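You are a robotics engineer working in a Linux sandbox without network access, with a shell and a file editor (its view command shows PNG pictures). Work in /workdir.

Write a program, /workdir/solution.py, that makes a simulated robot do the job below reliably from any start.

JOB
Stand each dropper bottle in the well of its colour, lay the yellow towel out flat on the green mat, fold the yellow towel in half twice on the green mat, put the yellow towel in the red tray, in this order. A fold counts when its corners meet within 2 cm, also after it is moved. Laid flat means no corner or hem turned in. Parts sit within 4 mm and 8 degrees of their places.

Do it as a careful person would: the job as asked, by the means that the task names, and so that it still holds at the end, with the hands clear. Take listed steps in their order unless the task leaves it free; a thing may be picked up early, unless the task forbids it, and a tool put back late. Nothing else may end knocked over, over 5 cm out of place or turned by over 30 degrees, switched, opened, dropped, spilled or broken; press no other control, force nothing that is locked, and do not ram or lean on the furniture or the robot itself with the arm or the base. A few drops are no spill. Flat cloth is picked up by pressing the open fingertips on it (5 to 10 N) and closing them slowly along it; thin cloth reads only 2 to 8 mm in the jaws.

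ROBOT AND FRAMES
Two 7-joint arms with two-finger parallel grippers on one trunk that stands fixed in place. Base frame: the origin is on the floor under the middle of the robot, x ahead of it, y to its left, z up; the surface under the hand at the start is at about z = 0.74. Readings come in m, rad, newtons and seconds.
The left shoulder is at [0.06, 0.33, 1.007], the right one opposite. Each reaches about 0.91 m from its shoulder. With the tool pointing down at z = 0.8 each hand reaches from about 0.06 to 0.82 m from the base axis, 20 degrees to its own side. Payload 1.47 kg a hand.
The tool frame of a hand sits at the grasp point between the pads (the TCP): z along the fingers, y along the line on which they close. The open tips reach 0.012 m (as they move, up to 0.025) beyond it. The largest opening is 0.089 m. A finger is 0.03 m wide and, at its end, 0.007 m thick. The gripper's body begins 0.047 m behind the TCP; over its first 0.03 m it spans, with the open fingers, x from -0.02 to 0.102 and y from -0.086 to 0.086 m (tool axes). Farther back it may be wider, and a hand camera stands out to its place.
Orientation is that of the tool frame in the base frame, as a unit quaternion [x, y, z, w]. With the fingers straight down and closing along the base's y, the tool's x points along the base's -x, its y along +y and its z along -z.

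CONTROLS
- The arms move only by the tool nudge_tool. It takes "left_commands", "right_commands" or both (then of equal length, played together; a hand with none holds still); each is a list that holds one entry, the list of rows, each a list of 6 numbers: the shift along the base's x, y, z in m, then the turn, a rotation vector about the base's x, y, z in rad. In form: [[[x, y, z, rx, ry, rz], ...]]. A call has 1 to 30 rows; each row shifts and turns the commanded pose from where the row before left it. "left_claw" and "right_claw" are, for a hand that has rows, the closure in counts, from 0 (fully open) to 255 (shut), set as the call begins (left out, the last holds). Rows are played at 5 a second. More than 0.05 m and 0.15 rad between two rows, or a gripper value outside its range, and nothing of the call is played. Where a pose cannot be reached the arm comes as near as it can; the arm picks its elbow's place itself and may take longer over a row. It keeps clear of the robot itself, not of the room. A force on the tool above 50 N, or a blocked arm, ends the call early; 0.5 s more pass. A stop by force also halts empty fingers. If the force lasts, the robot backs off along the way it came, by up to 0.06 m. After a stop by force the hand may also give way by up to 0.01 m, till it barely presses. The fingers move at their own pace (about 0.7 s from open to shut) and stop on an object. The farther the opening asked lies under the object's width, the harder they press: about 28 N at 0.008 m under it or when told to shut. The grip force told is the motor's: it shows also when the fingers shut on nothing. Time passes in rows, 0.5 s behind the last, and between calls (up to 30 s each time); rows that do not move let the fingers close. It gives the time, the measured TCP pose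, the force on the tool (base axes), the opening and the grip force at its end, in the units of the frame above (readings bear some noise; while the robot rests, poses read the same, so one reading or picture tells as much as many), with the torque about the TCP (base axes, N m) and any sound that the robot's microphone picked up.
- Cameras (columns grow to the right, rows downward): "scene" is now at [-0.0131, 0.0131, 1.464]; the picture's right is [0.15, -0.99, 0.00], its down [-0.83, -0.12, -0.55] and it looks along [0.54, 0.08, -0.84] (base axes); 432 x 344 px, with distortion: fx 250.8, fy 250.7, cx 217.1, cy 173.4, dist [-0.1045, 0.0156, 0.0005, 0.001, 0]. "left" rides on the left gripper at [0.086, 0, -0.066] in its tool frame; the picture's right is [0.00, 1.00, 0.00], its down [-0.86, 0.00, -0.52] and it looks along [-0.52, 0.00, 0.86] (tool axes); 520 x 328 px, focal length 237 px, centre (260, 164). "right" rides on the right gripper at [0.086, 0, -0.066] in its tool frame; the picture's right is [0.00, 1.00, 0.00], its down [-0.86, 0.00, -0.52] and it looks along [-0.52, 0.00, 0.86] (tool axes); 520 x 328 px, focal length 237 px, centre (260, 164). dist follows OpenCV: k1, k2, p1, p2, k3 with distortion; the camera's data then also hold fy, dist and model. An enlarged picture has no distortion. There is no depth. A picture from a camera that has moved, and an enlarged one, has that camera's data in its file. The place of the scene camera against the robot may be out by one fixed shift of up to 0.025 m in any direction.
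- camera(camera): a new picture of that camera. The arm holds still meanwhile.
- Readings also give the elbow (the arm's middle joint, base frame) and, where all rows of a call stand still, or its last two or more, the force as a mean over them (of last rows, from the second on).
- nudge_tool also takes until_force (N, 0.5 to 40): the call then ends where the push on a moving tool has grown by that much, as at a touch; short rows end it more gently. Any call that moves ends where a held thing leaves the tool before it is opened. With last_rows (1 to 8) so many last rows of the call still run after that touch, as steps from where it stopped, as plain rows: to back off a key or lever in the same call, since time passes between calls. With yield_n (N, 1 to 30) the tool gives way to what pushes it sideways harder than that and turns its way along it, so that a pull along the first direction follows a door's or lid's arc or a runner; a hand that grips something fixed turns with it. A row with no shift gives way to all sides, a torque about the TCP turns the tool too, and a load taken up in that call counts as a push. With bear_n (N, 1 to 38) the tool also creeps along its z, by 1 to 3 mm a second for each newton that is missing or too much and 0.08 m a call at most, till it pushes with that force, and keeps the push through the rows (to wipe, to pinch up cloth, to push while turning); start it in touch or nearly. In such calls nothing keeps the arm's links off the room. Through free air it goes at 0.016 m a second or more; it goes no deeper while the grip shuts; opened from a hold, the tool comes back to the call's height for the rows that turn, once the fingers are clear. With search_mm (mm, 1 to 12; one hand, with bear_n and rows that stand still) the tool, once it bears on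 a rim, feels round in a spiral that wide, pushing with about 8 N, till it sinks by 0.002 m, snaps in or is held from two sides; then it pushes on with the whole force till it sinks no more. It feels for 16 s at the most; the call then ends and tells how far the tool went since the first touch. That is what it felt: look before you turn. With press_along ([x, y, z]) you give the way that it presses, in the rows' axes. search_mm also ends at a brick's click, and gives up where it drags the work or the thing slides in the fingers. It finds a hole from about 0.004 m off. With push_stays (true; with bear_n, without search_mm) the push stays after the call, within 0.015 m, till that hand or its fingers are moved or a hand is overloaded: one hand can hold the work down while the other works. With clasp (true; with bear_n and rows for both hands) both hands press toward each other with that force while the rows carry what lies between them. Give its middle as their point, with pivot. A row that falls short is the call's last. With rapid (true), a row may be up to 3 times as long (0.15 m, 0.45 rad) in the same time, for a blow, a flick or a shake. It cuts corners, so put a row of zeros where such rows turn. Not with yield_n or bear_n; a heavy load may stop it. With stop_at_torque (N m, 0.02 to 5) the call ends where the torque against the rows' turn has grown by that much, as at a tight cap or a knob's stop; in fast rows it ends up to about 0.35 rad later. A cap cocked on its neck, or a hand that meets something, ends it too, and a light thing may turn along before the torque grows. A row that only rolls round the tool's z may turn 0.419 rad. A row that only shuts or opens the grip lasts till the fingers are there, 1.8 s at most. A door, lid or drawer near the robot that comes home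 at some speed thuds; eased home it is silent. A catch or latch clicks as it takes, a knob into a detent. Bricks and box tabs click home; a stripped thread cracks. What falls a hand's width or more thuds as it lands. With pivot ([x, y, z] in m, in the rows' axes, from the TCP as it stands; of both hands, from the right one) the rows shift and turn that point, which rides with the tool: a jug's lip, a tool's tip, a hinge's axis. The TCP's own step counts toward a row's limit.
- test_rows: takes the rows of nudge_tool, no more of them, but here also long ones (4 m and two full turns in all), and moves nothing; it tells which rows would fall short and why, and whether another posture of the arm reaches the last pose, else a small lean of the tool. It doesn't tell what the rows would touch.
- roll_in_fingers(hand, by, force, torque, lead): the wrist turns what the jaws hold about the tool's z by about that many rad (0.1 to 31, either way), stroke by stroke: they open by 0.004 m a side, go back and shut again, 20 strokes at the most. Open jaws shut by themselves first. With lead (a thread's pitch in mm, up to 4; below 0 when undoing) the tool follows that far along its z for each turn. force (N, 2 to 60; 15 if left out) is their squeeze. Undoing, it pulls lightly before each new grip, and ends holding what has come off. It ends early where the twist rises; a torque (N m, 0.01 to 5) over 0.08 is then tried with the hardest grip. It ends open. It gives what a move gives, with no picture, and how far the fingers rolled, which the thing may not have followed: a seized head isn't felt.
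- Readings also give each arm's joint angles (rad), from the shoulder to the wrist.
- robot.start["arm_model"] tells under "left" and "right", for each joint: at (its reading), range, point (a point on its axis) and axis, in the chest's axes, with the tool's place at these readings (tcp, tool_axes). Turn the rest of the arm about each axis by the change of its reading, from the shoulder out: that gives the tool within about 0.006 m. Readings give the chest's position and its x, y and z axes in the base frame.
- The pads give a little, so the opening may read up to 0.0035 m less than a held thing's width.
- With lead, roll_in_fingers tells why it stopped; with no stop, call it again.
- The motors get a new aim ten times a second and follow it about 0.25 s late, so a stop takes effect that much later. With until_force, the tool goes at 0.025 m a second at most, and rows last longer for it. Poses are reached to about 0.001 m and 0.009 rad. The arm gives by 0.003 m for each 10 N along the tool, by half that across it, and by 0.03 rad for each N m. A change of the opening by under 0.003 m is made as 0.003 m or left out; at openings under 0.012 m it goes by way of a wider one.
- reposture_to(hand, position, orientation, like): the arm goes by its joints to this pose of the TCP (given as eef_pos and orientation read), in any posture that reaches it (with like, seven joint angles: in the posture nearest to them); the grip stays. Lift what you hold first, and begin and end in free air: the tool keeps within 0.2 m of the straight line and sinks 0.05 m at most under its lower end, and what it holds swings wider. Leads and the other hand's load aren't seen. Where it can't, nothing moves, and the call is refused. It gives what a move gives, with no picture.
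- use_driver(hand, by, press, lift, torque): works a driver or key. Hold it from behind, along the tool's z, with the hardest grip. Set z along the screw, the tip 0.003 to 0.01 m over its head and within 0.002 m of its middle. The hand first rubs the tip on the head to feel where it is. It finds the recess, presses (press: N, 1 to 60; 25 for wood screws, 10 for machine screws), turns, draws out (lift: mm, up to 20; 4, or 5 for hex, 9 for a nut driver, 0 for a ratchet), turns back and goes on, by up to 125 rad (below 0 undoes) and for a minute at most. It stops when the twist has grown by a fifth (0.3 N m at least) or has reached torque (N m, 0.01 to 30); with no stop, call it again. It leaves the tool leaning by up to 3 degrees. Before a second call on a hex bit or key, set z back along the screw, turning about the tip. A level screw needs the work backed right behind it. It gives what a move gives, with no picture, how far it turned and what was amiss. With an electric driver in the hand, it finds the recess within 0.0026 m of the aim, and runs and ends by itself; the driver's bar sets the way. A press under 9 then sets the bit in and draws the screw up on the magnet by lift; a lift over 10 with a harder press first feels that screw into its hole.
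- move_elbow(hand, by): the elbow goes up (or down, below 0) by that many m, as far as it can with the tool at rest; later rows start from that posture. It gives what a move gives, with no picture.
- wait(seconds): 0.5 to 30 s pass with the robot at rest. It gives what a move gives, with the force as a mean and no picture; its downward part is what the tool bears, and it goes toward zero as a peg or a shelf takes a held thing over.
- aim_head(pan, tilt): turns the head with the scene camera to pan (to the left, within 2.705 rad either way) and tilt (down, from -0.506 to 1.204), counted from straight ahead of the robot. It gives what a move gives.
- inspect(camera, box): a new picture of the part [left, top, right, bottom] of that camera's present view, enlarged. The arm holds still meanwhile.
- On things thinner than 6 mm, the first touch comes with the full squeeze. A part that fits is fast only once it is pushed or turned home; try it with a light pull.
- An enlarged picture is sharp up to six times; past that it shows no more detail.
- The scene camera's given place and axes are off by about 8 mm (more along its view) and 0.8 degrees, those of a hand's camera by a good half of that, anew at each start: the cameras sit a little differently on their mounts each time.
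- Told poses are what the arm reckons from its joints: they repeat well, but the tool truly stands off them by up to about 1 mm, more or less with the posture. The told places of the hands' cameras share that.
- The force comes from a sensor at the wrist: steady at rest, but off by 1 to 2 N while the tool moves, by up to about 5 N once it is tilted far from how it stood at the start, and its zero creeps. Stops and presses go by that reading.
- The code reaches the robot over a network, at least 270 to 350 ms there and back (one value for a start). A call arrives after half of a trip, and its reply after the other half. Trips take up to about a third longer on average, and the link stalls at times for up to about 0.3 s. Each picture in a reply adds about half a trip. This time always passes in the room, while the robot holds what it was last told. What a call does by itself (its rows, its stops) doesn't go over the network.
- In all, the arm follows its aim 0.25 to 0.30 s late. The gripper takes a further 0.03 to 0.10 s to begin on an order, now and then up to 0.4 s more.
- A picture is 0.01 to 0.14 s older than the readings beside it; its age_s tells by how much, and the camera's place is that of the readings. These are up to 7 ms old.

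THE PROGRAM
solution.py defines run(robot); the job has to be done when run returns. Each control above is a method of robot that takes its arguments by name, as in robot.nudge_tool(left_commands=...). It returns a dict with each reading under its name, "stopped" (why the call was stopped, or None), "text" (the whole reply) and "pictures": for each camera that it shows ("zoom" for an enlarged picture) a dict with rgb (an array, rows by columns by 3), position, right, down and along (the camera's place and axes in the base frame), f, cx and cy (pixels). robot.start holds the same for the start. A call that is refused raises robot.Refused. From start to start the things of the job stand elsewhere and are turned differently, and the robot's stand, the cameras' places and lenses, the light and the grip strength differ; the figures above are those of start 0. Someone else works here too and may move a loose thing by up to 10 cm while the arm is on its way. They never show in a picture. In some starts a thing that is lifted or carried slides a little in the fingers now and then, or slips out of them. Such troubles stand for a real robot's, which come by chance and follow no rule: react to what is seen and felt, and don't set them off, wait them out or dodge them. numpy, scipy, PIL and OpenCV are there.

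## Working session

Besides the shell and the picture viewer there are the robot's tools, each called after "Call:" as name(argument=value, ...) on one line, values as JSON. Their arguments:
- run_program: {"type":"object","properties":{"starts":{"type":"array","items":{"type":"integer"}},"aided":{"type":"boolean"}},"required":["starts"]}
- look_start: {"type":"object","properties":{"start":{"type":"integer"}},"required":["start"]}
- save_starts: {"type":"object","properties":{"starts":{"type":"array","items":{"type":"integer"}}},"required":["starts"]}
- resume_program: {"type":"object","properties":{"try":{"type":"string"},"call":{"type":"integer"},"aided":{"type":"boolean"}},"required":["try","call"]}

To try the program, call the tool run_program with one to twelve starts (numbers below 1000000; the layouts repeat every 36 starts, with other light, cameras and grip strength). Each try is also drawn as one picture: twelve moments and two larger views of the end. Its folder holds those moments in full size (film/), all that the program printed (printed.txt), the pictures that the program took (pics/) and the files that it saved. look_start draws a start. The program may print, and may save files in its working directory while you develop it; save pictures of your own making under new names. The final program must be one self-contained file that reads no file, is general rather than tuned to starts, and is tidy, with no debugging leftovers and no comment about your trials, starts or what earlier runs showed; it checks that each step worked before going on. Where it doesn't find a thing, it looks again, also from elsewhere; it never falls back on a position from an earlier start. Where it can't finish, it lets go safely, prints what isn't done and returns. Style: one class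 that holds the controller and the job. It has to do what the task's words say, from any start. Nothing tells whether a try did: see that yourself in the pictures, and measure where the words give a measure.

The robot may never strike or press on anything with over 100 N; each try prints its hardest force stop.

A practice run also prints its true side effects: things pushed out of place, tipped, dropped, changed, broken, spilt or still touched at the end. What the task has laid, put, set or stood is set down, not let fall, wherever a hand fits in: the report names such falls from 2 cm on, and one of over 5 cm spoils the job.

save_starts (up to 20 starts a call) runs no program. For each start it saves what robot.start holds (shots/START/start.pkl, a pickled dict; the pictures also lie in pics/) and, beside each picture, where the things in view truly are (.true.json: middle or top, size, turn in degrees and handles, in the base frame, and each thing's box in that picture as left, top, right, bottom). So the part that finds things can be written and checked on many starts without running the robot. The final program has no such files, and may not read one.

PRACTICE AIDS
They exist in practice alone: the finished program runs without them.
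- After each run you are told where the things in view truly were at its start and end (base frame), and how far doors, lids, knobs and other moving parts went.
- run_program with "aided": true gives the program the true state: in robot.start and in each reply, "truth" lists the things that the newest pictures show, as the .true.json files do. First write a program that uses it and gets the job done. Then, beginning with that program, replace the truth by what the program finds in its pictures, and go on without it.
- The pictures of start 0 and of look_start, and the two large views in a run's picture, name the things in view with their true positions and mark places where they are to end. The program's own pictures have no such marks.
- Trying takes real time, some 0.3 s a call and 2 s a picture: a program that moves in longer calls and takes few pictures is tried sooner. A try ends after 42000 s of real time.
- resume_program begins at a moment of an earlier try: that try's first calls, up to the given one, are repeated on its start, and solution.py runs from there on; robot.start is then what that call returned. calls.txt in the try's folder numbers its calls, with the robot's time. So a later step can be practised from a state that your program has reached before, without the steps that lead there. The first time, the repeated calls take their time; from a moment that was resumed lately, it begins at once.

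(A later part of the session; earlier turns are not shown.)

```bash
cd /workdir; cat src/towel.py
```

```text
    # ------------------------------------------------------- seeing the towel

    def on_mat(self, points, margin=0.0):
        return (self.beyond(points, self.mat, self.mat_yaw, self.mat_size / 2) < -margin).all(-1)

    def cloth_mask(self, picture, points):
        """Which points of a raster show the towel."""
        colours = cv2.GaussianBlur(self.sample(picture, points), (3, 3), 0)
        warmth, redness, yellowness = (self.ratio(colours, *pair) for pair in ((RED, BLUE), (RED, GREEN), (GREEN, BLUE)))
        wood = ~self.on_mat(points, -0.01) & (redness > 0.02) & (redness < 0.2) & (yellowness > 0.05)
        if self.wood is None:
            self.wood = np.percentile(yellowness[wood], 35)
        yellow = (yellowness > self.wood + 0.1) & (np.abs(redness - 0.08) < 0.13)
        yellow |= self.on_mat(points, 0.003) & (warmth > self.wood + 0.05)
        if 'stand' in self.boxes:
            yellow &= (self.beyond(points, *self.boxes['stand'][:3]) > 0).any(-1)
        return self.largest(ndimage.binary_opening(ndimage.binary_closing(yellow, iterations=2), iterations=1))

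    def see_towel(self, centre):
        """Looks down on the towel and gives its shape; None if it is not there."""
        self.park('left')
        for _ in range(3):
            if not self.look_at('right', [*centre, self.mat_z], 0.45, (0, 0.3), (0.45, SIGHT, 0.6, 0.8)):
                return None
            picture = self.shoot('right')
            points = self.grid(centre, [0.3, 0.42], 0.001, self.mat_z + (0.006 if self.done > 2 else 0.002))
            self.wood = None
            mask = self.cloth_mask(picture, points)
            if mask.sum() < 4000:
                return None
            low, high = points[mask].min(0), points[mask].max(0)
            if self.in_sight(picture, points[mask]).all():
                picture = self.enlarge('right', list(product(*zip(low - 0.015, high + 0.015))))
                mask = self.cloth_mask(picture, points)
                break
            centre = (low + high)[:2] / 2
        return self.shape(mask, points[0, 0], picture)

    def find_towel(self, centre):
        """Looks for the towel where it should be, then all over the table."""
        for place in (centre, *(self.mat + np.array([(0, 0), (-0.05, -0.35), (0.25, -0.25), (0.25, 0), (-0.05, 0.2)]))):
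            towel = self.see_towel(place)
            if towel:
                return towel
            self.park('right')
        return None

    def shape(self, mask, origin, picture):
        """Mask, outline (anticlockwise, in steps of 1 mm), area and middle of the cloth."""
        contour = max(cv2.findContours(mask.astype(np.uint8), cv2.RETR_EXTERNAL, cv2.CHAIN_APPROX_NONE)[0], key=len)
        line = ndimage.gaussian_filter1d(contour[:, 0, ::-1].astype(float), 1.5, axis=0, mode='wrap')
        if cv2.contourArea(np.float32(line), True) < 0:
            line = line[::-1]
        run = np.r_[0, np.cumsum(np.linalg.norm(np.diff(line, axis=0), axis=1))]
        line = np.column_stack([np.interp(np.arange(0, run[-1]), run, column) for column in line.T])
        return dict(mask=mask, origin=origin[:2], height=origin[2], outline=origin[:2] + line / 1000, area=mask.sum() / 1e6,
                    middle=origin[:2] + np.argwhere(mask).mean(0) / 1000, picture=picture)

    @staticmethod
    def covers(towel, places):
        cells = np.moveaxis((places - towel['origin']) * 1000, -1, 0)
        return ndimage.map_coordinates(towel['mask'].astype(np.float32), cells, order=1)

    @staticmethod
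    def bulge(line):
        """How far a line strays from its chord."""
        chord = line[-1] - line[0]
        return np.abs((line - line[0]) @ [chord[1], -chord[0]]).max() / (np.linalg.norm(chord) + 1e-9)

    def tips(self, towel):
        """The points of the outline that jut out, each rated for being a true corner."""
        line = towel['outline']

        def angles(span):
            ahead, behind = (np.roll(line, k, 0) - line for k in (-span, span))
            return (self.heading(behind.T) - self.heading(ahead.T)) % (2 * np.pi)

        near, far = angles(8), angles(22)
        blend = near + far
        found = []
        for k in np.flatnonzero((blend == ndimage.minimum_filter1d(blend, 41, mode='wrap')) & (far < 2.5)):
            ahead, behind = (line[(k + sign * np.arange(3, 45)) % len(line)] for sign in (1, -1))
            crooked = self.bulge(ahead) + self.bulge(behind)
            odd = (max(far[k] - 1.65, (1.5 - far[k]) / 3, 0) / 0.35) ** 2 + (max(near[k] - 1.85, 0) / 0.35) ** 2
            inward = self.heading(self.unit(ahead[22] - line[k]) + self.unit(behind[22] - line[k]))
            found.append(dict(index=k, place=line[k], inward=inward, angle=far[k],
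                              rating=1 / (1 + odd + (crooked / 0.008) ** 2)))
        return found

    def corner_indices(self, towel):
        """Where a squarish outline has its corners."""
        yaw = self.rectangle(towel['outline'])[2]
        return (towel['outline'] @ self.towards(yaw + CORNER_ANGLES)).argmax(0)

    def corners(self, towel):
        return towel['outline'][self.corner_indices(towel)]

    def measure(self, towel):
        """The sides (left one first), how far the outline strays from them, and the corners' angles."""
        line, indices = towel['outline'], self.corner_indices(towel)
        corners = line[indices]
        stray = max(abs(cv2.pointPolygonTest(np.float32(corners), point, True)) for point in line[::4].tolist())
        ahead, behind = (self.unit(line[(indices + by) % len(line)] - corners) for by in (15, -15))
        return np.linalg.norm(np.roll(corners, -1, 0) - corners, axis=1), stray, np.arccos((ahead * behind).sum(1))

    def is_open(self, towel):
        """Whether the towel shows its full square, with no corner or hem turned in; waves that outlast ironing pass."""
        sides, stray, angles = self.measure(towel)
        shortest, waviest, bluntest = (0.945, 0.012, 2.12) if self.touches > 2 else (0.96, 0.008, 2.0)
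        return (towel['area'] > 0.96 * TOWEL_SIDE ** 2 and sides.min() > shortest * TOWEL_SIDE
                and stray < waviest and angles.max() < bluntest)

    # ----------------------------------------------------- handling the towel

    def pinch_pose(self, place, yaw, tilt, opening):
        """The tool pose whose finger tips rest on the mat either side of a place."""
        pose = self.frame([*place, self.mat_z], yaw, tilt)
        return self.moved(pose, pose[:3, :3] @ [0.015 * np.sign(tilt), 0, -self.tip_reach(opening)])

    def pinches(self, towel, tip, best_swing):
        """Tool poses that pinch the cloth close to a tip with both fingers on it, and their costs."""
        offsets, pad = np.linspace(-0.02, 0.02, 21), np.linspace(-0.015, 0.015, 11)
        options = []
        for swing in (-1, 0, 1):
            closing = tip['inward'] + swing * min(tip['angle'], 1.7) / 2
            along, across = self.towards(closing), self.towards(closing + np.pi / 2)
            places = tip['place'] + PINCH_INSET * along + offsets[:, None] * across
            cover = np.min([self.covers(towel, places[:, None] + pad[:, None] * across + side * (PINCH / 2 + 0.004) * along).mean(1)
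                            for side in (-1, 1)], 0)
            best = np.argmax(np.minimum(cover, 0.9) - 8 * np.abs(offsets))
            for flip, tilt in product((1, -1), (0, -0.25, 0.25, -0.5, 0.5)):
                options.append((self.pinch_pose(places[best], closing + flip * np.pi / 2, tilt, PINCH),
                                6 * max(0.7 - cover[best], 0) + (1.5 + 3 * (towel['area'] > 0.06)) * (swing != best_swing) + 1.5 * abs(tilt)))
        return options

    def load(self, hand, free):
        """The upward force on the finger tips, and how far off their middle it acts along the tool's y."""
        pose, force = self.pose(hand), self.force(hand) - free[hand + '_ft_force']
        torque = np.subtract(self.state[hand + '_ft_torque'], free[hand + '_ft_torque'])
        torque -= np.cross(self.tip_reach(self.width(hand)) * pose[:3, 2], force)
        return force[2], torque @ np.cross(pose[:3, 1], UP) / max(force[2], 1.0)

    def bear(self, hands, rows, force, shifts=None, **options):
        """Pushes the hands down with a force for so many rows, which share their shifts."""
        steps = {hand: np.tile(np.r_[shifts[hand] if shifts else (0, 0), 0, 0, 0, 0] / rows, (rows, 1)) for hand in hands}
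        return self.play(steps, bear_n=force, press_along=DOWN, **options)

    def press(self, hands, force):
        """Presses the open finger tips down from just above, rolling the hands till both fingers bear."""
        free, rolls = self.state, dict.fromkeys(hands, 0.0)
        self.bear(hands, 9, force)
        for _ in range(6):
            rows, ready = {hand: np.zeros((3, 6)) for hand in hands}, True
            for hand in hands:
                load, offset = self.load(hand, free)
                if load < 0.6 * force:
                    ready = False
                elif abs(offset) > 0.33 * self.width(hand):
                    grow = 1.6 if rolls[hand] * offset > 0 else 0.5
                    rolls[hand] = np.sign(offset) * min(grow * abs(rolls[hand]) or 0.02, 0.06)
                    rows[hand][0, 3:] = rolls[hand] * np.cross(self.pose(hand)[:3, 1], UP)
                    ready = False
            if ready or not self.play(rows, bear_n=force, press_along=DOWN):
                break

    def pinch(self, grips, width=PINCH):
        """Presses the open finger tips on the cloth and shuts them; True if all hands hold it."""
        for opening in (width, width + 0.014):
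            if not self.move({hand: [self.moved(grip, 0.022 * UP)] for hand, grip in grips.items()},
                             speed=0.15, settle=2, opening=opening):
                return False
            self.press(grips, 10)
            for share in (0.5, 0):
                self.bear(grips, 2, 10, opening=share * opening)
            grips = {hand: grip for hand, grip in grips.items() if self.width(hand) < 0.0015}
            if not grips:
                return True
            self.shift(grips, 0.03 * UP)
        return False

    def holds_cloth(self, hands):
        return all(self.width(hand) > 0.0008 for hand in hands)

    def work_finger(self, outs, openings, force, free=None):
        """Changes the opening under pressure while the finger away from each hand's out stays put.

        Given the readings in free air, it also rolls the hands so that both fingers keep bearing.
        """
        for opening in openings:
            rows = {}
            for hand, out in outs.items():
                pose, width = self.pose(hand), self.width(hand)
                closing = self.unit(pose[:2, 1])
                rows[hand] = np.array([[*(closing * np.sign(closing @ out) * (opening - width) / 2),
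                                        self.tip_reach(opening) - self.tip_reach(width), 0, 0, 0]])
                if free and width > 0.02:
                    load, offset = self.load(hand, free)
                    rows[hand][0, 3:] = 0.03 * np.clip(offset / width, -0.5, 0.5) * np.cross(pose[:3, 1], UP)
            self.play(rows, opening=opening, bear_n=force, press_along=DOWN)

    def let_go(self, outs, free):
        """Presses the pinched cloth down, draws the pinch out flat towards outs and lifts the fingers off."""
        self.bear(outs, 4, 6)
        self.work_finger(outs, np.linspace(0.016, 0.086, 6), 6, free)
        self.bear(outs, 4, 5, {hand: 0.02 * out for hand, out in outs.items()})
        self.leave({hand: [self.moved(self.pose(hand), 0.04 * UP)] for hand in outs})
        self.rise(outs, 0.14)

    def give_up(self, hands):
        """Lowers whatever cloth the hands still hold onto the mat, lets go of it and clears them away."""
        holding = [hand for hand in hands if 0.0008 < self.width(hand) < 0.02]
        lifted = [hand for hand in holding if self.pose(hand)[2, 3] > self.mat_z + 0.07]
        if len(lifted) == 1:
            for hand in set(hands) - set(lifted):
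                self.stay([hand], 2, opening=PINCH)
                self.park(hand)
        if lifted:
            heights = {hand: self.pose(hand)[2, 3] - self.mat_z - 0.025 for hand in lifted}
            self.move({hand: [self.held_at(hand, self.pose(hand), self.mat + [0, SIDE[hand] * aside], height)
                              for aside, height in ((0.1 * len(lifted) - 0.1, heights[hand]), (0.11, 0.015))]
                       for hand in lifted}, speed=0.15)
        self.stay(hands, 2, opening=PINCH)
        self.leave({hand: [self.moved(self.pose(hand), 0.03 * UP)] for hand in hands})
        self.rise(hands)

    def poise(self, hands, places, strokes, hover=0.012):
        """Holds shut finger tips just over places from which they can stroke; gives the hands' paths."""
        aims, choices = list(product(np.radians(np.arange(-90, 91, 30)), (0, 0.3, 0.55, 0.8))), {}
        for hand, place, stroke in zip(hands, places, strokes):
            poses = [self.pinch_pose(place, yaw, tilt, 0) for yaw, tilt in aims]
            choices[hand] = ([[self.moved(pose, [*(share * stroke), height])
                               for share, height in ((0, 0.07), (0, hover), (1, 0), (1, 0.07))] for pose in poses],
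                             [0.1 * abs(yaw) + tilt for yaw, tilt in aims])
        plan = self.plan(choices)
        if plan and self.enter(plan, 0) and self.move({hand: plan[hand]['path'][1:2] for hand in hands}, 0.15, 1):
            return {hand: plan[hand]['path'] for hand in hands}
        return None

    def stroke(self, strokes, force):
        """Presses the hands down, draws each along its stroke, and lifts them off."""
        self.bear(strokes, 7, force)
        self.bear(strokes, int(max(map(np.linalg.norm, strokes.values())) / 0.008) + 1, force, strokes)
        self.leave({hand: [self.moved(self.pose(hand), 0.04 * UP)] for hand in strokes}, 0.15)

    def slide(self, corners, shifts):
        """Draws the towel along with shut finger tips on its two leading corners, which unrolls its rear hem."""
        inwards = self.unit(corners.mean(0) - corners)
        leading = sorted(np.argsort(inwards @ shifts.mean(0))[:2], key=lambda k: -corners[k, 1])
        for pair in (leading, leading[::-1]):
            strokes = shifts[pair] + 0.003 * self.unit(corners[pair] - corners[pair].mean(0))
            if self.poise(HANDS, corners[pair] + 0.04 * inwards[pair], strokes):
                self.stroke(dict(zip(HANDS, strokes)), 6)
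                return True
        return False

    def iron(self, towel):
        """Pins either end of the worse diagonal in turn and strokes out over the other, to undo pleats and curls."""
        corners, angles = self.corners(towel), self.measure(towel)[2]
        lacks = 1.39 * TOWEL_SIDE - np.linalg.norm(corners[:2] - corners[2:], axis=1)
        k = np.argmax(lacks + 0.04 * np.maximum(angles[:2], angles[2:]))
        ends = corners[[k, k + 2]]
        outs = self.unit(ends - ends[::-1])
        strokes = outs * (0.045 + np.clip(lacks[k], 0, 0.025))
        paths = self.poise(HANDS, ends - 0.033 * outs, strokes)
        if paths:
            for hand, other, stroke in zip(HANDS, HANDS[::-1], strokes):
                self.bear([other], 8, 12, push_stays=True)
                self.stroke({hand: stroke}, 5)
                if hand == 'left':
                    self.move({hand: [self.moved(paths[hand][1], 0.02 * UP), paths[hand][1]],
                               other: [self.moved(paths[other][1], 0.02 * UP), paths[other][1]]}, speed=0.15)
            self.leave({'left': [self.moved(self.pose('left'), 0.04 * UP)]}, 0.15)
        return bool(paths)

    def held_at(self, hand, grip, place, height, turn=0.0):
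        """The pose that takes the finger tips of a grip to a place, turned about the upright."""
        pose = self.moved(grip, turn=turn * UP, to=[*place, self.mat_z + height + 0.025])
        for _ in range(2):
            pose = self.in_reach(hand, pose)
            lowest = 0.025 * pose[:3, 2] - [0, 0, 0.015 * abs(pose[2, 0])]
            pose[:3, 3] = np.array([*place, self.mat_z + height]) - lowest
        return pose

    def trail(self, grips, ideal):
        """Lifts the towel with one of the grips and draws it out across the mat, turned as near ideally as can be."""
        way, lane = np.array([0, -1.0]), self.mat - [0.03, 0]
        paths, costs = [], []
        for (grip, cost), turn in product(grips, {ideal, ideal / 2, 0.0}):
            paths.append([self.moved(grip, 0.09 * UP), grip, self.held_at('right', grip, grip[:2, 3], 0.2),
                          self.held_at('right', grip, lane - 0.13 * way, 0.34, turn / 2),
                          self.held_at('right', grip, lane + 0.06 * way, 0.07, turn),
                          self.held_at('right', grip, lane + 0.13 * way, 0.008, turn)])
            costs.append(cost + 0.5 * abs(turn - ideal))
        plan = self.plan({'right': (paths, costs)})
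        if plan is None:
            return False
        path = plan['right']['path']
        if (self.enter(plan, PINCH) and self.pinch({'right': path[1]}) and self.move({'right': path[2:4]}, settle=2)
                and self.holds_cloth(plan)):
            self.move({'right': path[4:]})
        self.give_up(plan)
        return True

    def spread_plan(self, towel, pair):
        """Plans to lift two tips (left hand's first), stretch them and draw the towel down along x.

        The towel trails towards way, which is 1 for away from the robot, and is laid short of the mat's
        middle. The hands land going backwards, so that the hem below them points outwards.
        """
        span = pair[0]['place'] - pair[1]['place']
        way = np.sign((towel['middle'] - pair[0]['place']) @ [span[1], -span[0]])
        narrow, wide = np.clip(np.linalg.norm(span) / 2 - 0.015, 0.075, 0.17), TOWEL_SIDE / 2 - 0.013
        shoulder = self.model['right']['point'][0]
        farthest = shoulder[0] + np.sqrt(UPRIGHT_REACH ** 2 - (self.mat[1] - wide - shoulder[1]) ** 2) - 0.087
        centre = max(self.mat[0] - 0.05, 0.39) if way > 0 else np.clip(self.mat[0] + 0.05, 0.5, farthest)
        start = min(0.23, 0.86 - centre) if way > 0 else 0.23
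        choices = {}
        for hand, tip in zip(HANDS, pair):
            side = SIDE[hand]
            turn = self.wrapped(self.heading([way, -side]) - tip['inward'])
            grips, costs = zip(*self.pinches(towel, tip, way * side))
            choices[hand] = ([[self.moved(grip, 0.07 * UP), grip, self.held_at(hand, grip, grip[:2, 3], 0.1)] + [
                self.held_at(hand, grip, [centre + along * way, self.mat[1] + side * aside], height, turn)
                for along, aside, height in ((0.08, narrow, 0.29), (start, wide, 0.28), (start - 0.05, wide, 0.23),
                                             (0.03, wide, 0.09), (-0.066, wide, 0.027), (-0.03, wide, 0.014),
                                             (-0.026, wide, 0.004), (-0.087, wide, 0.004), (-0.087, wide, 0.11))]
                              for grip in grips], costs)
        return self.plan(choices), way

    def spread(self, plan, way):
        """Carries out a spread_plan; False if the cloth got away."""
        paths = {hand: plan[hand]['path'] for hand in HANDS}
        if (self.enter(plan, PINCH) and self.pinch({hand: paths[hand][1] for hand in HANDS})
                and self.move({hand: paths[hand][2:3] for hand in HANDS}, speed=0.15) and self.holds_cloth(HANDS)
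                and self.move({hand: paths[hand][3:4] for hand in HANDS}, speed=0.2, settle=2)):
            self.move({hand: [self.moved(self.pose(hand), [0, self.mat[1] + limit - self.pose(hand)[1, 3], 0])]
                       for hand, limit in zip(HANDS, (0.18, -0.18))}, speed=0.025, until_force=2.5)
            tips = {hand: (self.pose(hand) @ [0, 0, 0.02, 1])[1] for hand in HANDS}
            apart, wide = min(tips['left'] - tips['right'] - 0.005, TOWEL_SIDE), TOWEL_SIDE / 2 - 0.013
            paths = {hand: [self.moved(pose, [0, SIDE[hand] * (apart / 2 - wide), 0]) for pose in paths[hand]] for hand in HANDS}
            if (self.holds_cloth(HANDS) and self.move({hand: paths[hand][4:6] for hand in HANDS}, speed=0.2)
                    and self.move({hand: paths[hand][6:8] for hand in HANDS}, speed=0.15)):
                free = self.state
                self.move({hand: paths[hand][8:10] for hand in HANDS}, speed=0.05)
                self.let_go(dict.fromkeys(HANDS, np.array([-way, 0])), free)
                return True
        self.give_up(HANDS)
        return False

    def pairs(self, towel):
        """Pairs of tips, the likeliest to be neighbouring corners first; those just used come late."""
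        line, rated = towel['outline'], []
        for a, b in combinations(self.tips(towel), 2):
            apart = np.linalg.norm(a['place'] - b['place'])
            arcs = (line[a['index']:b['index'] + 1], np.r_[line[b['index']:], line[:a['index'] + 1]])
            crooked = min(self.bulge(arc) for arc in arcs)
            score = (0.15 + a['rating']) * (0.15 + b['rating']) * (0.5 + 0.5 / (1 + (crooked / 0.03) ** 2))
            score *= np.interp(apart, [0.07, 0.09, 0.27, 0.31, 0.33], [0, 0.5, 1, 1, 0.25 if towel['area'] > 0.035 else 1])
            for places in self.used:
                again = sum(np.linalg.norm(places - tip['place'], axis=1).min() < 0.06 for tip in (a, b))
                score *= (1, 0.6 if towel['area'] < 0.06 else 0.3, 0.1)[again]
            if score > 0:
                rated.append((score, a, b))
        return sorted(rated, key=lambda entry: -entry[0])

    def fetch(self, towel):
        """Takes the towel to the mat by a place well away from its outline and from the tray's rim."""
        places = towel['origin'] + np.argwhere(towel['mask']) / 1000
        room = ndimage.distance_transform_edt(towel['mask'])[towel['mask']] / 1000
        if self.tray is not None:
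            room = np.minimum(room, np.abs(self.beyond(places, *self.boxes['tray'][:3]).max(-1)) - 0.025)
            self.mind_tray(-0.012)
        self.trail([(self.pinch_pose(places[room.argmax()], yaw, tilt, PINCH), tilt)
                    for yaw, tilt in product((0, -0.5, 0.5), (0, 0.3, 0.55, 0.8))], 0.0)
        self.mind_tray()

    def open_out(self, towel):
        """Spreads the towel by two of its tips, or else draws it out by one."""
        if self.in_tray(towel['middle']):
            return self.fetch(towel)
        for _, a, b in self.pairs(towel)[:5]:
            plans = [(plan, way) for plan, way in (self.spread_plan(towel, pair) for pair in ((a, b), (b, a))) if plan]
            if plans:
                plan, way = min(plans, key=lambda entry: sum(option['cost'] for option in entry[0].values()))
                if self.spread(plan, way):
                    self.trailing = way
                    self.used = [np.array([self.pose(hand)[:2, 3] + [-0.05 * way, 0.013 * SIDE[hand]] for hand in HANDS])]
                else:
                    self.used.append(np.array([a['place'], b['place']]))
                return
        self.used = []
        if not any(self.trail(self.pinches(towel, tip, 0), self.wrapped(np.pi / 2 - tip['inward']))
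                   for tip in sorted(self.tips(towel), key=lambda tip: -tip['rating'])):
            self.fetch(towel)

    def touch_up(self, towel):
        """Slides a towel that is all but flat onto the mat's middle, or irons it there; False if neither can be done."""
        corners = self.corners(towel)
        self.touches += 1
        if self.on_mat(towel['outline'], 0.004).all():
            return self.iron(towel)
        return self.slide(corners, self.mat + TOWEL_SIDE * 0.7 * self.towards(self.mat_yaw + CORNER_ANGLES).T - corners)

    def draw_on(self, towel, way):
        """Slides a towel that is mostly open along x, short of the table's front; False if there is no room."""
        corners = self.corners(towel)
        run = max(0.06 * way, min(self.front_x - 0.013 - corners[:, 0].min(), 0))
        slid = towel['area'] > 0.068 and abs(run) > 0.025 and self.slide(corners, np.tile([run, 0], (4, 1)))
        self.used = [places + [run * slid, 0] for places in self.used]
        return slid

    def flatten(self, towel):
        """One go at getting the towel flat and onto the middle of the mat."""
        way, self.trailing = self.trailing, 0
        beyond_reach = towel['outline'][:, 0].max() > UPRIGHT_REACH + 0.07
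        if not (way and not self.is_open(towel) and self.draw_on(towel, way)
                or towel['area'] > 0.082 and self.touches < 4 + self.is_open(towel) * 2 and self.touch_up(towel)
                or beyond_reach and self.draw_on(towel, -1)):
            self.touches = 0
            self.open_out(towel)
        return self.mat - [0.02, 0.01]

    def lies_flat(self, towel):
        return self.is_open(towel) and self.on_mat(towel['outline'], 0.004).all()
```

```bash
cd /workdir; cat dev/r1.py dev/e.py dev/g.py dev/dbg.py dev/build.py
```

```text
class R(Dbg):
    def setup(s):
        s.adopt(*GEO); s.done=3; s.way=np.array([0,-1.]); s.out=[]
    def loose_corners(s,t):
        C=np.array(s.T['yellow towel']['own_corners']); top=C[1,:2]; K=s.corners(t); k=np.linalg.norm(K-top,axis=1).argmin()
        return [dict(place=top,inward=s.heading(s.unit(K[k-1]-K[k])+s.unit(K[k-3]-K[k])),tip=K[k],gap=0.0)]
    def rep(s,tag,way=None,zoom=True):
        way=s.way if way is None else way
        s.shoot('scene'); t=s.T['yellow towel']; C=np.array(t['own_corners']); D=np.linalg.norm(C[:,None]-C,axis=2).max()
        if not hasattr(s,'order'): s.order=[1,0,3,2]
        C=C[s.order]; m=C[1:3].mean(0); E=C-m
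        if zoom:
            p=s.shoot('scene'); c=np.array(t['centre'] if 'centre' in t else t['top']); u=s.project(p,np.array([[c[0],c[1],0.76]]))[0]; u=np.clip(u,[45,36],[387,308]); s.keep('z',pic=s.shoot('scene',[u[0]-45,u[1]-36,u[0]+45,u[1]+36]))
        I=lambda v:str(np.round(np.asarray(v)*1000).astype(int).tolist()).replace(' ','')
        print(f"{tag} t{time.time()-s.t0:.0f} gap {D*1000:.0f} short{I(E[:,:2]@way)} across{I(E[:,:2]@[-way[1],way[0]])} z{I(C[:,2]-0.742)} top {t['top_z']} at{I(m[:2])} w{s.width('right')}")
    def lay0(s):
        by={'left':np.array([0.026,0.179,0.112]),'right':np.array([0.028,0.18,0.117])}
        P={h:s.pose(h) for h in HANDS}; crease=np.array([[0.596,0.026],[0.447,0.026]]); centre=np.clip([0.55,0.03],s.mat-[0.085,0.075],s.mat+[0.08,-0.02])
        return {h:Job.lay_path(s,h,P[h],crease,centre,s.way,low) for h,low in zip(HANDS,(0.018,0.037))}
    def fold0(s):
        s.lay_fold({h:dict(path=p) for h,p in s.lay0().items()})
    def wall(s,spine,out,inset,opening,roll,force=10,steps=None):
        grips,costs=zip(*s.straddles(spine-inset*out,out,opening))
        grips=[s.moved(g,turn=roll*np.array([-out[1],out[0],0])) for g in grips]
        plan=s.plan({'right':([[s.moved(g,0.08*UP),g,s.moved(g,[*(0.1*out),0.05])] for g in grips],costs)}); s.enter(plan,opening); g=plan['right']['path'][1]
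        s.move({'right':[s.moved(g,0.022*UP)]},speed=0.15,settle=2); s.free=s.state; s.press(plan,force); off=s.load('right',s.free)
        s.work_finger({'right':out},np.linspace(opening-0.008,0.012,steps or (4 if opening>0.03 else 2)),force); s.bear(plan,2,force,opening=0)
        print('load',np.round(off,3),'z',s.pose('right')[2,3].round(4)); return g
    def mini(s,g,out):
        s.move({'right':[s.moved(g,[*(0.01*out),0.045])]},speed=0.1,settle=1); s.rep('lift')
        s.move({'right':[s.moved(g,[*(0.05*out),0.05])]},speed=0.12); s.move({'right':[s.moved(g,[*(0.08*out),0.014])]},speed=0.05,until_force=4)
        s.rep('down'); s.stay(['right'],3,opening=0.035); s.leave({'right':[s.moved(s.pose('right'),0.08*UP)]}); s.rep('end')
    def away(s):
        s.move({'left':[s.moved(s.pose('left'),[-0.05,0.2,0.08])]})
    def again(s,spine,out,inset,opening,roll,force=10):
        g=s.moved(s.pinch_pose(spine-inset*out,0.0,0,opening),turn=roll*np.array([-out[1],out[0],0])); H=['right']
        s.move({'right':[s.moved(g,0.04*UP),s.moved(g,0.018*UP)]},speed=0.15,settle=2,opening=opening); s.free=s.state; s.press(H,force); off=s.load('right',s.free)
        s.work_finger({'right':out},np.linspace(opening-0.008,0.012,4 if opening>0.036 else 2),force); s.bear(H,2,force,opening=0); w=s.width('right')
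        s.move({'right':[s.moved(s.pose('right'),0.03*UP)]},speed=0.1); print('face',inset+opening/2,'load',np.round(off,3),'w',w,s.width('right')); return g
    def drop(s,g):
        s.move({'right':[s.moved(g,0.012*UP)]},speed=0.1,opening=None); s.stay(['right'],2,opening=0.035); s.leave({'right':[s.moved(s.pose('right'),0.04*UP)]})
    def unpinch(s,g,out):
        s.move({'right':[s.moved(g,0.01*UP)]},speed=0.1); s.bear(['right'],4,6); s.work_finger({'right':out},(0.016,0.03,0.044),6); s.leave({'right':[s.moved(s.pose('right'),0.04*UP)]})
    def rolled(s,pose,angle,shift=(0,0,0)):
        tip=pose[:3,3]+0.025*pose[:3,2]; new=s.moved(pose,turn=angle*np.cross(UP,np.r_[s.way,0])); return s.moved(new,shift,to=tip-0.025*new[:3,2])
    def fold_r(s,angle,run=0.0,down=0.0):
        P=s.lay0(); w=np.r_[s.way,0]
        for h,p in P.items():
            end=s.rolled(p[4],angle,run*w-down*UP); P[h]=p[:3]+[s.rolled(p[3],angle*0.6),end,s.moved(end,(p[5]-p[4])[:3,3]),s.moved(p[6],run*w)]
        s.P=P; s.move({h:P[h][:2] for h in HANDS},speed=0.15,settle=2); ok=s.move({h:P[h][2:5] for h in HANDS},speed=0.12); s.rep(f'held {ok}',zoom=False)
        s.stay(HANDS,2,opening=0.03); s.leave({h:P[h][5:6] for h in HANDS})
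    def pat(s,back,run,force=4):
        P=s.lay0(); w=np.r_[s.way,0]; low={}
        for h in HANDS:
            p=P[h][4]; tip=p[:3,3]+0.025*p[:3,2]; low[h]=s.moved(p,(s.mat_z+0.02+0.015*abs(p[2,0])-tip[2])*UP-back*w)
        s.move({h:[s.moved(low[h],0.04*UP),low[h]] for h in HANDS},speed=0.15,opening=0); s.bear(HANDS,10,force); print([s.force(h)[2] for h in HANDS])
        s.bear(HANDS,4,force,{h:run*s.way for h in HANDS}); s.leave({h:[s.moved(s.pose(h),0.05*UP)] for h in HANDS})
class X(R):
    def go(s):
        s.setup(); s.fold_r(-0.4); s.leave({h:s.P[h][6:] for h in HANDS}); t=s.see_towel(np.array([.55,0.0])); spine,out=s.spine(t,0.35); print(r3(spine),r3(out),s.n)
        g=s.wall(spine,out,-0.002,0.028,0.12); s.rep('pinch',zoom=False)
        s.move({'right':[s.moved(g,[*(0.01*out),0.025]),s.moved(g,[*(0.035*out),0.014])]},speed=0.08); s.rep('down',zoom=False)
        s.stay(['right'],2,opening=0.035); s.leave({'right':[s.moved(s.pose('right'),0.05*UP)]}); s.rep('end')
GEO=[[0.6101638721423422, 0.02515473124419577], [0.35996474475471013, 0.359919594023255], 0.0005069581761754716, 0.7417546991910116, 0.49813710362155106],{'left': [[0.9999984465421022, 0.0016114181878914553, 0.0007143142208342817, -0.006460576728842875], [-0.0016128984590573596, 0.9999965431654245, 0.0020765875281467524, 0.0009769422304878217], [-0.0007109655006565812, -0.0020777364185615224, 0.9999975887668089, -0.003517693699354449], [0.0, 0.0, 0.0, 1.0]], 'right': [[0.9999956277186315, -0.0021023167070582166, 0.0020796172925446324, 0.002019015292106674], [0.0021020679409813926, 0.9999977832351566, 0.00012179960633134775, -0.00022159791094361443], [-0.0020798687438694343, -0.0001174275769490297, 0.9999978301760322, -0.004677339062098452], [0.0, 0.0, 0.0, 1.0]]}
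import time, pickle, traceback
def which(robot): return min(STARTS,key=lambda k:np.abs(np.array(STARTS[k])-robot.start['left_eef_pos'][:2]).sum())
NAMES='white black brown pink purple blue teal green yellow orange red'.split()
class Halt(BaseException): pass
def r3(x): return np.round(x,3).tolist()
def mm(x): return np.round(np.multiply(x,1000),1).tolist()
class Dbg(Job):
    LIMIT=9000
    def __init__(s, robot):
        s.T={}; s.n=0; s.t0=time.time(); s.npic=0
        for k,v in MODEL.items(): robot.start.setdefault(k,v)
        s.note(robot.start); s.k=which(robot)
        Job.__init__(s,robot)
    def note(s,o):
        for t in o.get('truth',[]) or []: s.T.setdefault(t['name'],{}).update(t)
    def log(s,m):
        with open('log.txt','a') as f: f.write(str(m)+'\n')
    def late(s):
        if time.time()-s.t0>s.LIMIT: raise Halt
    def call(s,control,**kw):
        s.n+=1
        try: o=Job.call(s,control,**kw)
        except s.robot.Refused as e: s.log(f'   ({s.n} {control}) REFUSED {str(e)[:200]}'); raise
        s.note(o)
        if control in ('nudge_tool','reposture_to','move_elbow'):
            with open('joints.txt','a') as f: f.write(repr((s.n,control,{k:v for k,v in o.items() if k.startswith(('left_','right_','time'))},{k:(v if 'commands' not in k else (len(v[0]),r3(np.sum(v[0],0)))) for k,v in kw.items()}))+'\n')
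        extra=[l[:130] for l in o['text'].split('\n') if not l.startswith(('time:','left_','right_','chest','head pan','left joints','right joints','taken','hardest press','stops so far')) and 'as much as was asked' not in l]
        if extra and control!='inspect': s.log(f"   ({s.n} {control}) "+' / '.join(extra))
        return o
    def say(s,msg,hands=()):
        out=f"[{s.n} t={s.state['time']:.0f} r={time.time()-s.t0:.0f}] {msg}"
        for k in hands: out+=f" | {k[0]} {r3(s.state[k+'_eef_pos'])} F{s.state[k+'_ft_force']} w{s.state[k+'_width']}"
        s.log(out)
    def truth(s):
        t=s.T.get('yellow towel')
        if not t: return ''
        C=np.array(t['own_corners']); D=np.linalg.norm(C[:,None]-C,axis=2)
        return f"open {t['lies_open']} top {t['top_z']} gaps {np.round(np.sort(D[np.triu_indices(4,1)])*1000).astype(int).tolist()}"
    def keep(s,name,**data):
        s.npic+=1
        for k,v in data.items():
            if isinstance(v,dict) and 'tones' in v: data[k]={a:b for a,b in v.items() if a!='tones' and isinstance(a,str)}
            if isinstance(v,dict) and 'picture' in v: data[k]=dict(v,picture={a:b for a,b in v['picture'].items() if a!='tones'})
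        pickle.dump(dict(data,truth={k:dict(v) for k,v in s.T.items()},mount=s.mount,mat=s.mat,n=s.n,state={k:v for k,v in s.state.items() if k not in ('pictures','truth')}),open(f'd{s.npic:03d}_{name}.pkl','wb'))
    def plan(s,choices):
        t=time.process_time(); p=Job.plan(s,choices)
        if p is None: s.log(f'   plan FAILED {[(h,len(c[0])) for h,c in choices.items()]}')
        elif max(o['cost'] for o in p.values())>3: s.log('   plan '+str({h:(int(o['index']),round(float(o['cost']),2),bool(o['by_joints'])) for h,o in p.items()})+f' cpu {time.process_time()-t:.1f}')
        return p
    def adopt(s,geo,mount):
        s.mat,s.mat_size,s.mat_yaw,s.mat_z,s.wall_y=[np.array(g) if isinstance(g,list) else g for g in geo]; s.mount={h:np.array(m) for h,m in mount.items()}; m=s.mat; s.table_z=s.mat_z-0.002
        s.front_x=m[0]-0.228; s.stand=np.array([*(m+[.12,.275]),.74]); s.stand_yaw=0.; s.clutter=0.03
        s.boxes={'stand':(s.stand,0.,STAND_HALF,STAND_HEIGHT)}
    def survey(s):
        r=Job.survey(s); s.say(f'survey {r} {r3(s.mat)} {s.wall_y-s.mat[1]:.3f} {s.front_x-s.mat[0]:.3f}'); return r
    # bottles
    def enlarge(s,hand,points):
        p=Job.enlarge(s,hand,points)
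        if hand=='left': s.keep('zoom',pic=p,stand=s.stand)
        return p
    def tb(s,w): t=s.T.get(NAMES[w]+' dropper bottle',dict(centre=[0,0,0],tilt=-1)); return np.array(t['centre']),t['tilt']
    def aim_at_bottle(s,w):
        f=Job.aim_at_bottle(s,w); s.say(f"aim {NAMES[w]} "+('NONE' if f is None else f"err {mm((f-s.tb(w)[0])[:2])} moved {mm((f-s.feet[w])[:2])}")+f" tilt {np.arccos(-s.pose('left')[2,2]):.2f}"); return f
    def aim_at_well(s,w,reach):
        old=s.stand; f=Job.aim_at_well(s,w,reach)
        if f is None or reach<0.005: s.say(f"  well shift {mm((s.stand-old)[:2])} "+('NONE' if f is None else '')+f" foot-true {mm(s.held_foot()+0.0385*UP-s.tb(w)[0])} tilt {s.tb(w)[1]} w {s.width('left')}")
        return f
    def sink(s,d,v):
        z=s.pose('left')[2,3]; r=Job.sink(s,d,v)
        if r: s.say(f"  touch after {(z-s.pose('left')[2,3])*1000:.1f}/{d*1000:.0f}")
        return r
    def rack_bottle(s,w,plan):
        r=Job.rack_bottle(s,w,plan)
        if not r: s.say(f'FAILED {NAMES[w]} {s.tb(w)}',['left'])
        s.late(); return r
    def survey_stand(s):
        s.late(); r=Job.survey_stand(s); s.say(f'stand {r} {None if s.stand is None else (r3(s.stand[:2]-s.mat),round(s.stand_yaw,3))}'); return r
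    def survey_bottles(s,wells,f):
        Job.survey_bottles(s,wells,f); s.say(f'found {len(s.feet)}+{len(s.fallen)}/{len(wells)} '+str({NAMES[w]:round(1000*float(np.linalg.norm((f-s.tb(w)[0])[:2]))) for w,f in s.feet.items()})+str({NAMES[w]:(r3(f+0.0385*a),s.tb(w)) for w,(f,a) in s.fallen.items()}))
    def aim_at_fallen(s,w):
        r=Job.aim_at_fallen(s,w); s.say(f"aim fallen {NAMES[w]} "+('NONE' if r is None else f"err {mm(r[0]+0.0385*r[1]-s.tb(w)[0])} axis {np.degrees(s.heading(r[1])):.0f}")+f" {s.T.get(NAMES[w]+' dropper bottle')}"); return r
    def right_bottle(s,w):
        r=Job.right_bottle(s,w); s.say(f"righted {NAMES[w]} {r} standing {w in s.feet}"); return r
    def filled_wells(s):
        r=Job.filled_wells(s); s.say(f'filled {sorted(r)} racked {sorted(s.racked)}'); return r
    def rack_bottles(s):
        r=Job.rack_bottles(s); s.say(f'BOTTLES {r} bias {mm(s.bias)}'); return r
    # towel
    def see_towel(s,c):
        t=Job.see_towel(s,c)
        if t:
            sd,st,bl=s.measure(t); s.say(f"seen area {t['area']:.4f} at {r3(t['middle']-s.mat)} {np.round(sd*1000).astype(int).tolist()} stray {st*1000:.1f} blunt {bl.max():.2f} "+''.join(n for n,f in (('OPEN ',s.is_open),('FLAT ',s.lies_flat)) if f(t))+(f"est {[round(c['gap']*1000) for c in s.loose_corners(t)]} " if s.done>1 else '')+'| '+s.truth())
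            s.keep('towel',towel=t,geo=(s.mat,s.mat_size,s.mat_yaw,s.mat_z,s.wall_y),tray=(s.tray,s.tray_yaw))
        else: s.say('seen NONE '+s.truth())
        s.late(); return t
    def find_tray(s):
        r=Job.find_tray(s); s.say(f"tray {r} {None if s.tray is None else r3(s.tray)} {s.T.get('red tray',{}).get('top')}"); return r
    def pinch(s,grips,width=PINCH):
        n=s.n; r=Job.pinch(s,grips,width); s.say(f"  pinch {r} calls {s.n-n} "+str({h[0]:s.width(h) for h in grips})); return r
    def spread_plan(s,towel,pair):
        p,w=Job.spread_plan(s,towel,pair)
        if p: p['left']['pair']=pair
        return p,w
    def spread(s,plan,way):
        a,b=plan['left']['pair']; C=np.array(s.T['yellow towel']['own_corners'])[:,:2] if 'yellow towel' in s.T else np.zeros((4,2)); nm=lambda t:'abcd'[np.linalg.norm(C-t['place'],axis=1).argmin()]+str(round(1000*float(np.linalg.norm(C-t['place'],axis=1).min())))
        s.say(f"SPREAD {nm(a)} {nm(b)} apart {np.linalg.norm(a['place']-b['place']):.3f} way {way}"); s.keep('marks',marks=[a['place'],b['place']])
        r=Job.spread(s,plan,way)
        if not r: s.say('  spread FAILED',HANDS)
        return r
    def trail(s,g,i):
        r=Job.trail(s,g,i); s.say(f'TRAIL {r}'); return r
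    def fetch(s,t): s.say('FETCH'); return Job.fetch(s,t)
    def slide(s,c,sh):
        r=Job.slide(s,c,sh); s.say(f'SLIDE {r} {r3(sh.mean(0))}'); return r
    def give_up(s,hands): s.say('  give up',hands); Job.give_up(s,hands)
    def fold_once(s,t): s.say('FOLD1'); return Job.fold_once(s,t)
    def fold_again(s,t): s.say('FOLD2'); return Job.fold_again(s,t)
    def take_ridge(s,path):
        n=s.n; r=Job.take_ridge(s,path); s.say(f'  ridge {r} calls {s.n-n}',HANDS); return r
    def stow(s,t):
        s.say('STOW'); return Job.stow(s,t)
    def stow_plan(s,a,b):
        p=Job.stow_plan(s,a,b)
        if p: q=p['right']['path']; s.say(f"  lean {np.arcsin(abs(q[1][2,0])):.2f} way {np.degrees(s.heading((q[5]-q[3])[:2,3])):.0f}")
        return p
    def iron(s,t):
        r=Job.iron(s,t); s.say(f'IRON {r}'); return r
    def neaten(s,t): s.say('NEATEN'); return Job.neaten(s,t)
    def push_bottle(s,w,p):
        r=Job.push_bottle(s,w,p); s.say(f'pushed {NAMES[w]} {r}',['left']); return r
    def fallen_plan(s,w):
        r=Job.fallen_plan(s,w); s.say(f"  fallen plan {NAMES[w]} "+('NONE' if not r else f"upright {r[4][2]} opening {r[2]} cost {r[0]['left']['cost']:.1f}")); return r
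    def feel_for_bottle(s,w):
        r=Job.feel_for_bottle(s,w); s.say(f'felt {NAMES[w]} {r}'); return r
    def go(s): s.work()
def run(robot):
    b=X(robot)
    try: b.go()
    except Halt: b.say('HALT')
    except Exception: b.log(traceback.format_exc()); print(traceback.format_exc()[-600:])
import sys,pickle,os
parts=[p for p in ('head','core','vision','survey','bottles','towel','fold','tail') if os.path.exists(f'/workdir/src/{p}.py')]
s=''.join(open(f'/workdir/src/{p}.py').read() for p in parts)
if len(sys.argv)>1:
    tab={k:pickle.load(open(f'/workdir/shots/{k}/start.pkl','rb'))['left_eef_pos'][:2] for k in range(36)}
    d=pickle.load(open('/workdir/shots/3/start.pkl','rb'))
    s+=f"\n\nSTARTS={tab}\nMODEL={ {k:d[k] for k in ('arm_model','chest position')} }\n"
    s+=open('/workdir/dev/dbg.py').read()
    for f in sys.argv[1:]: s+=open(f).read()
open('/workdir/solution.py','w').write(s)
compile(s,'solution.py','exec')
```

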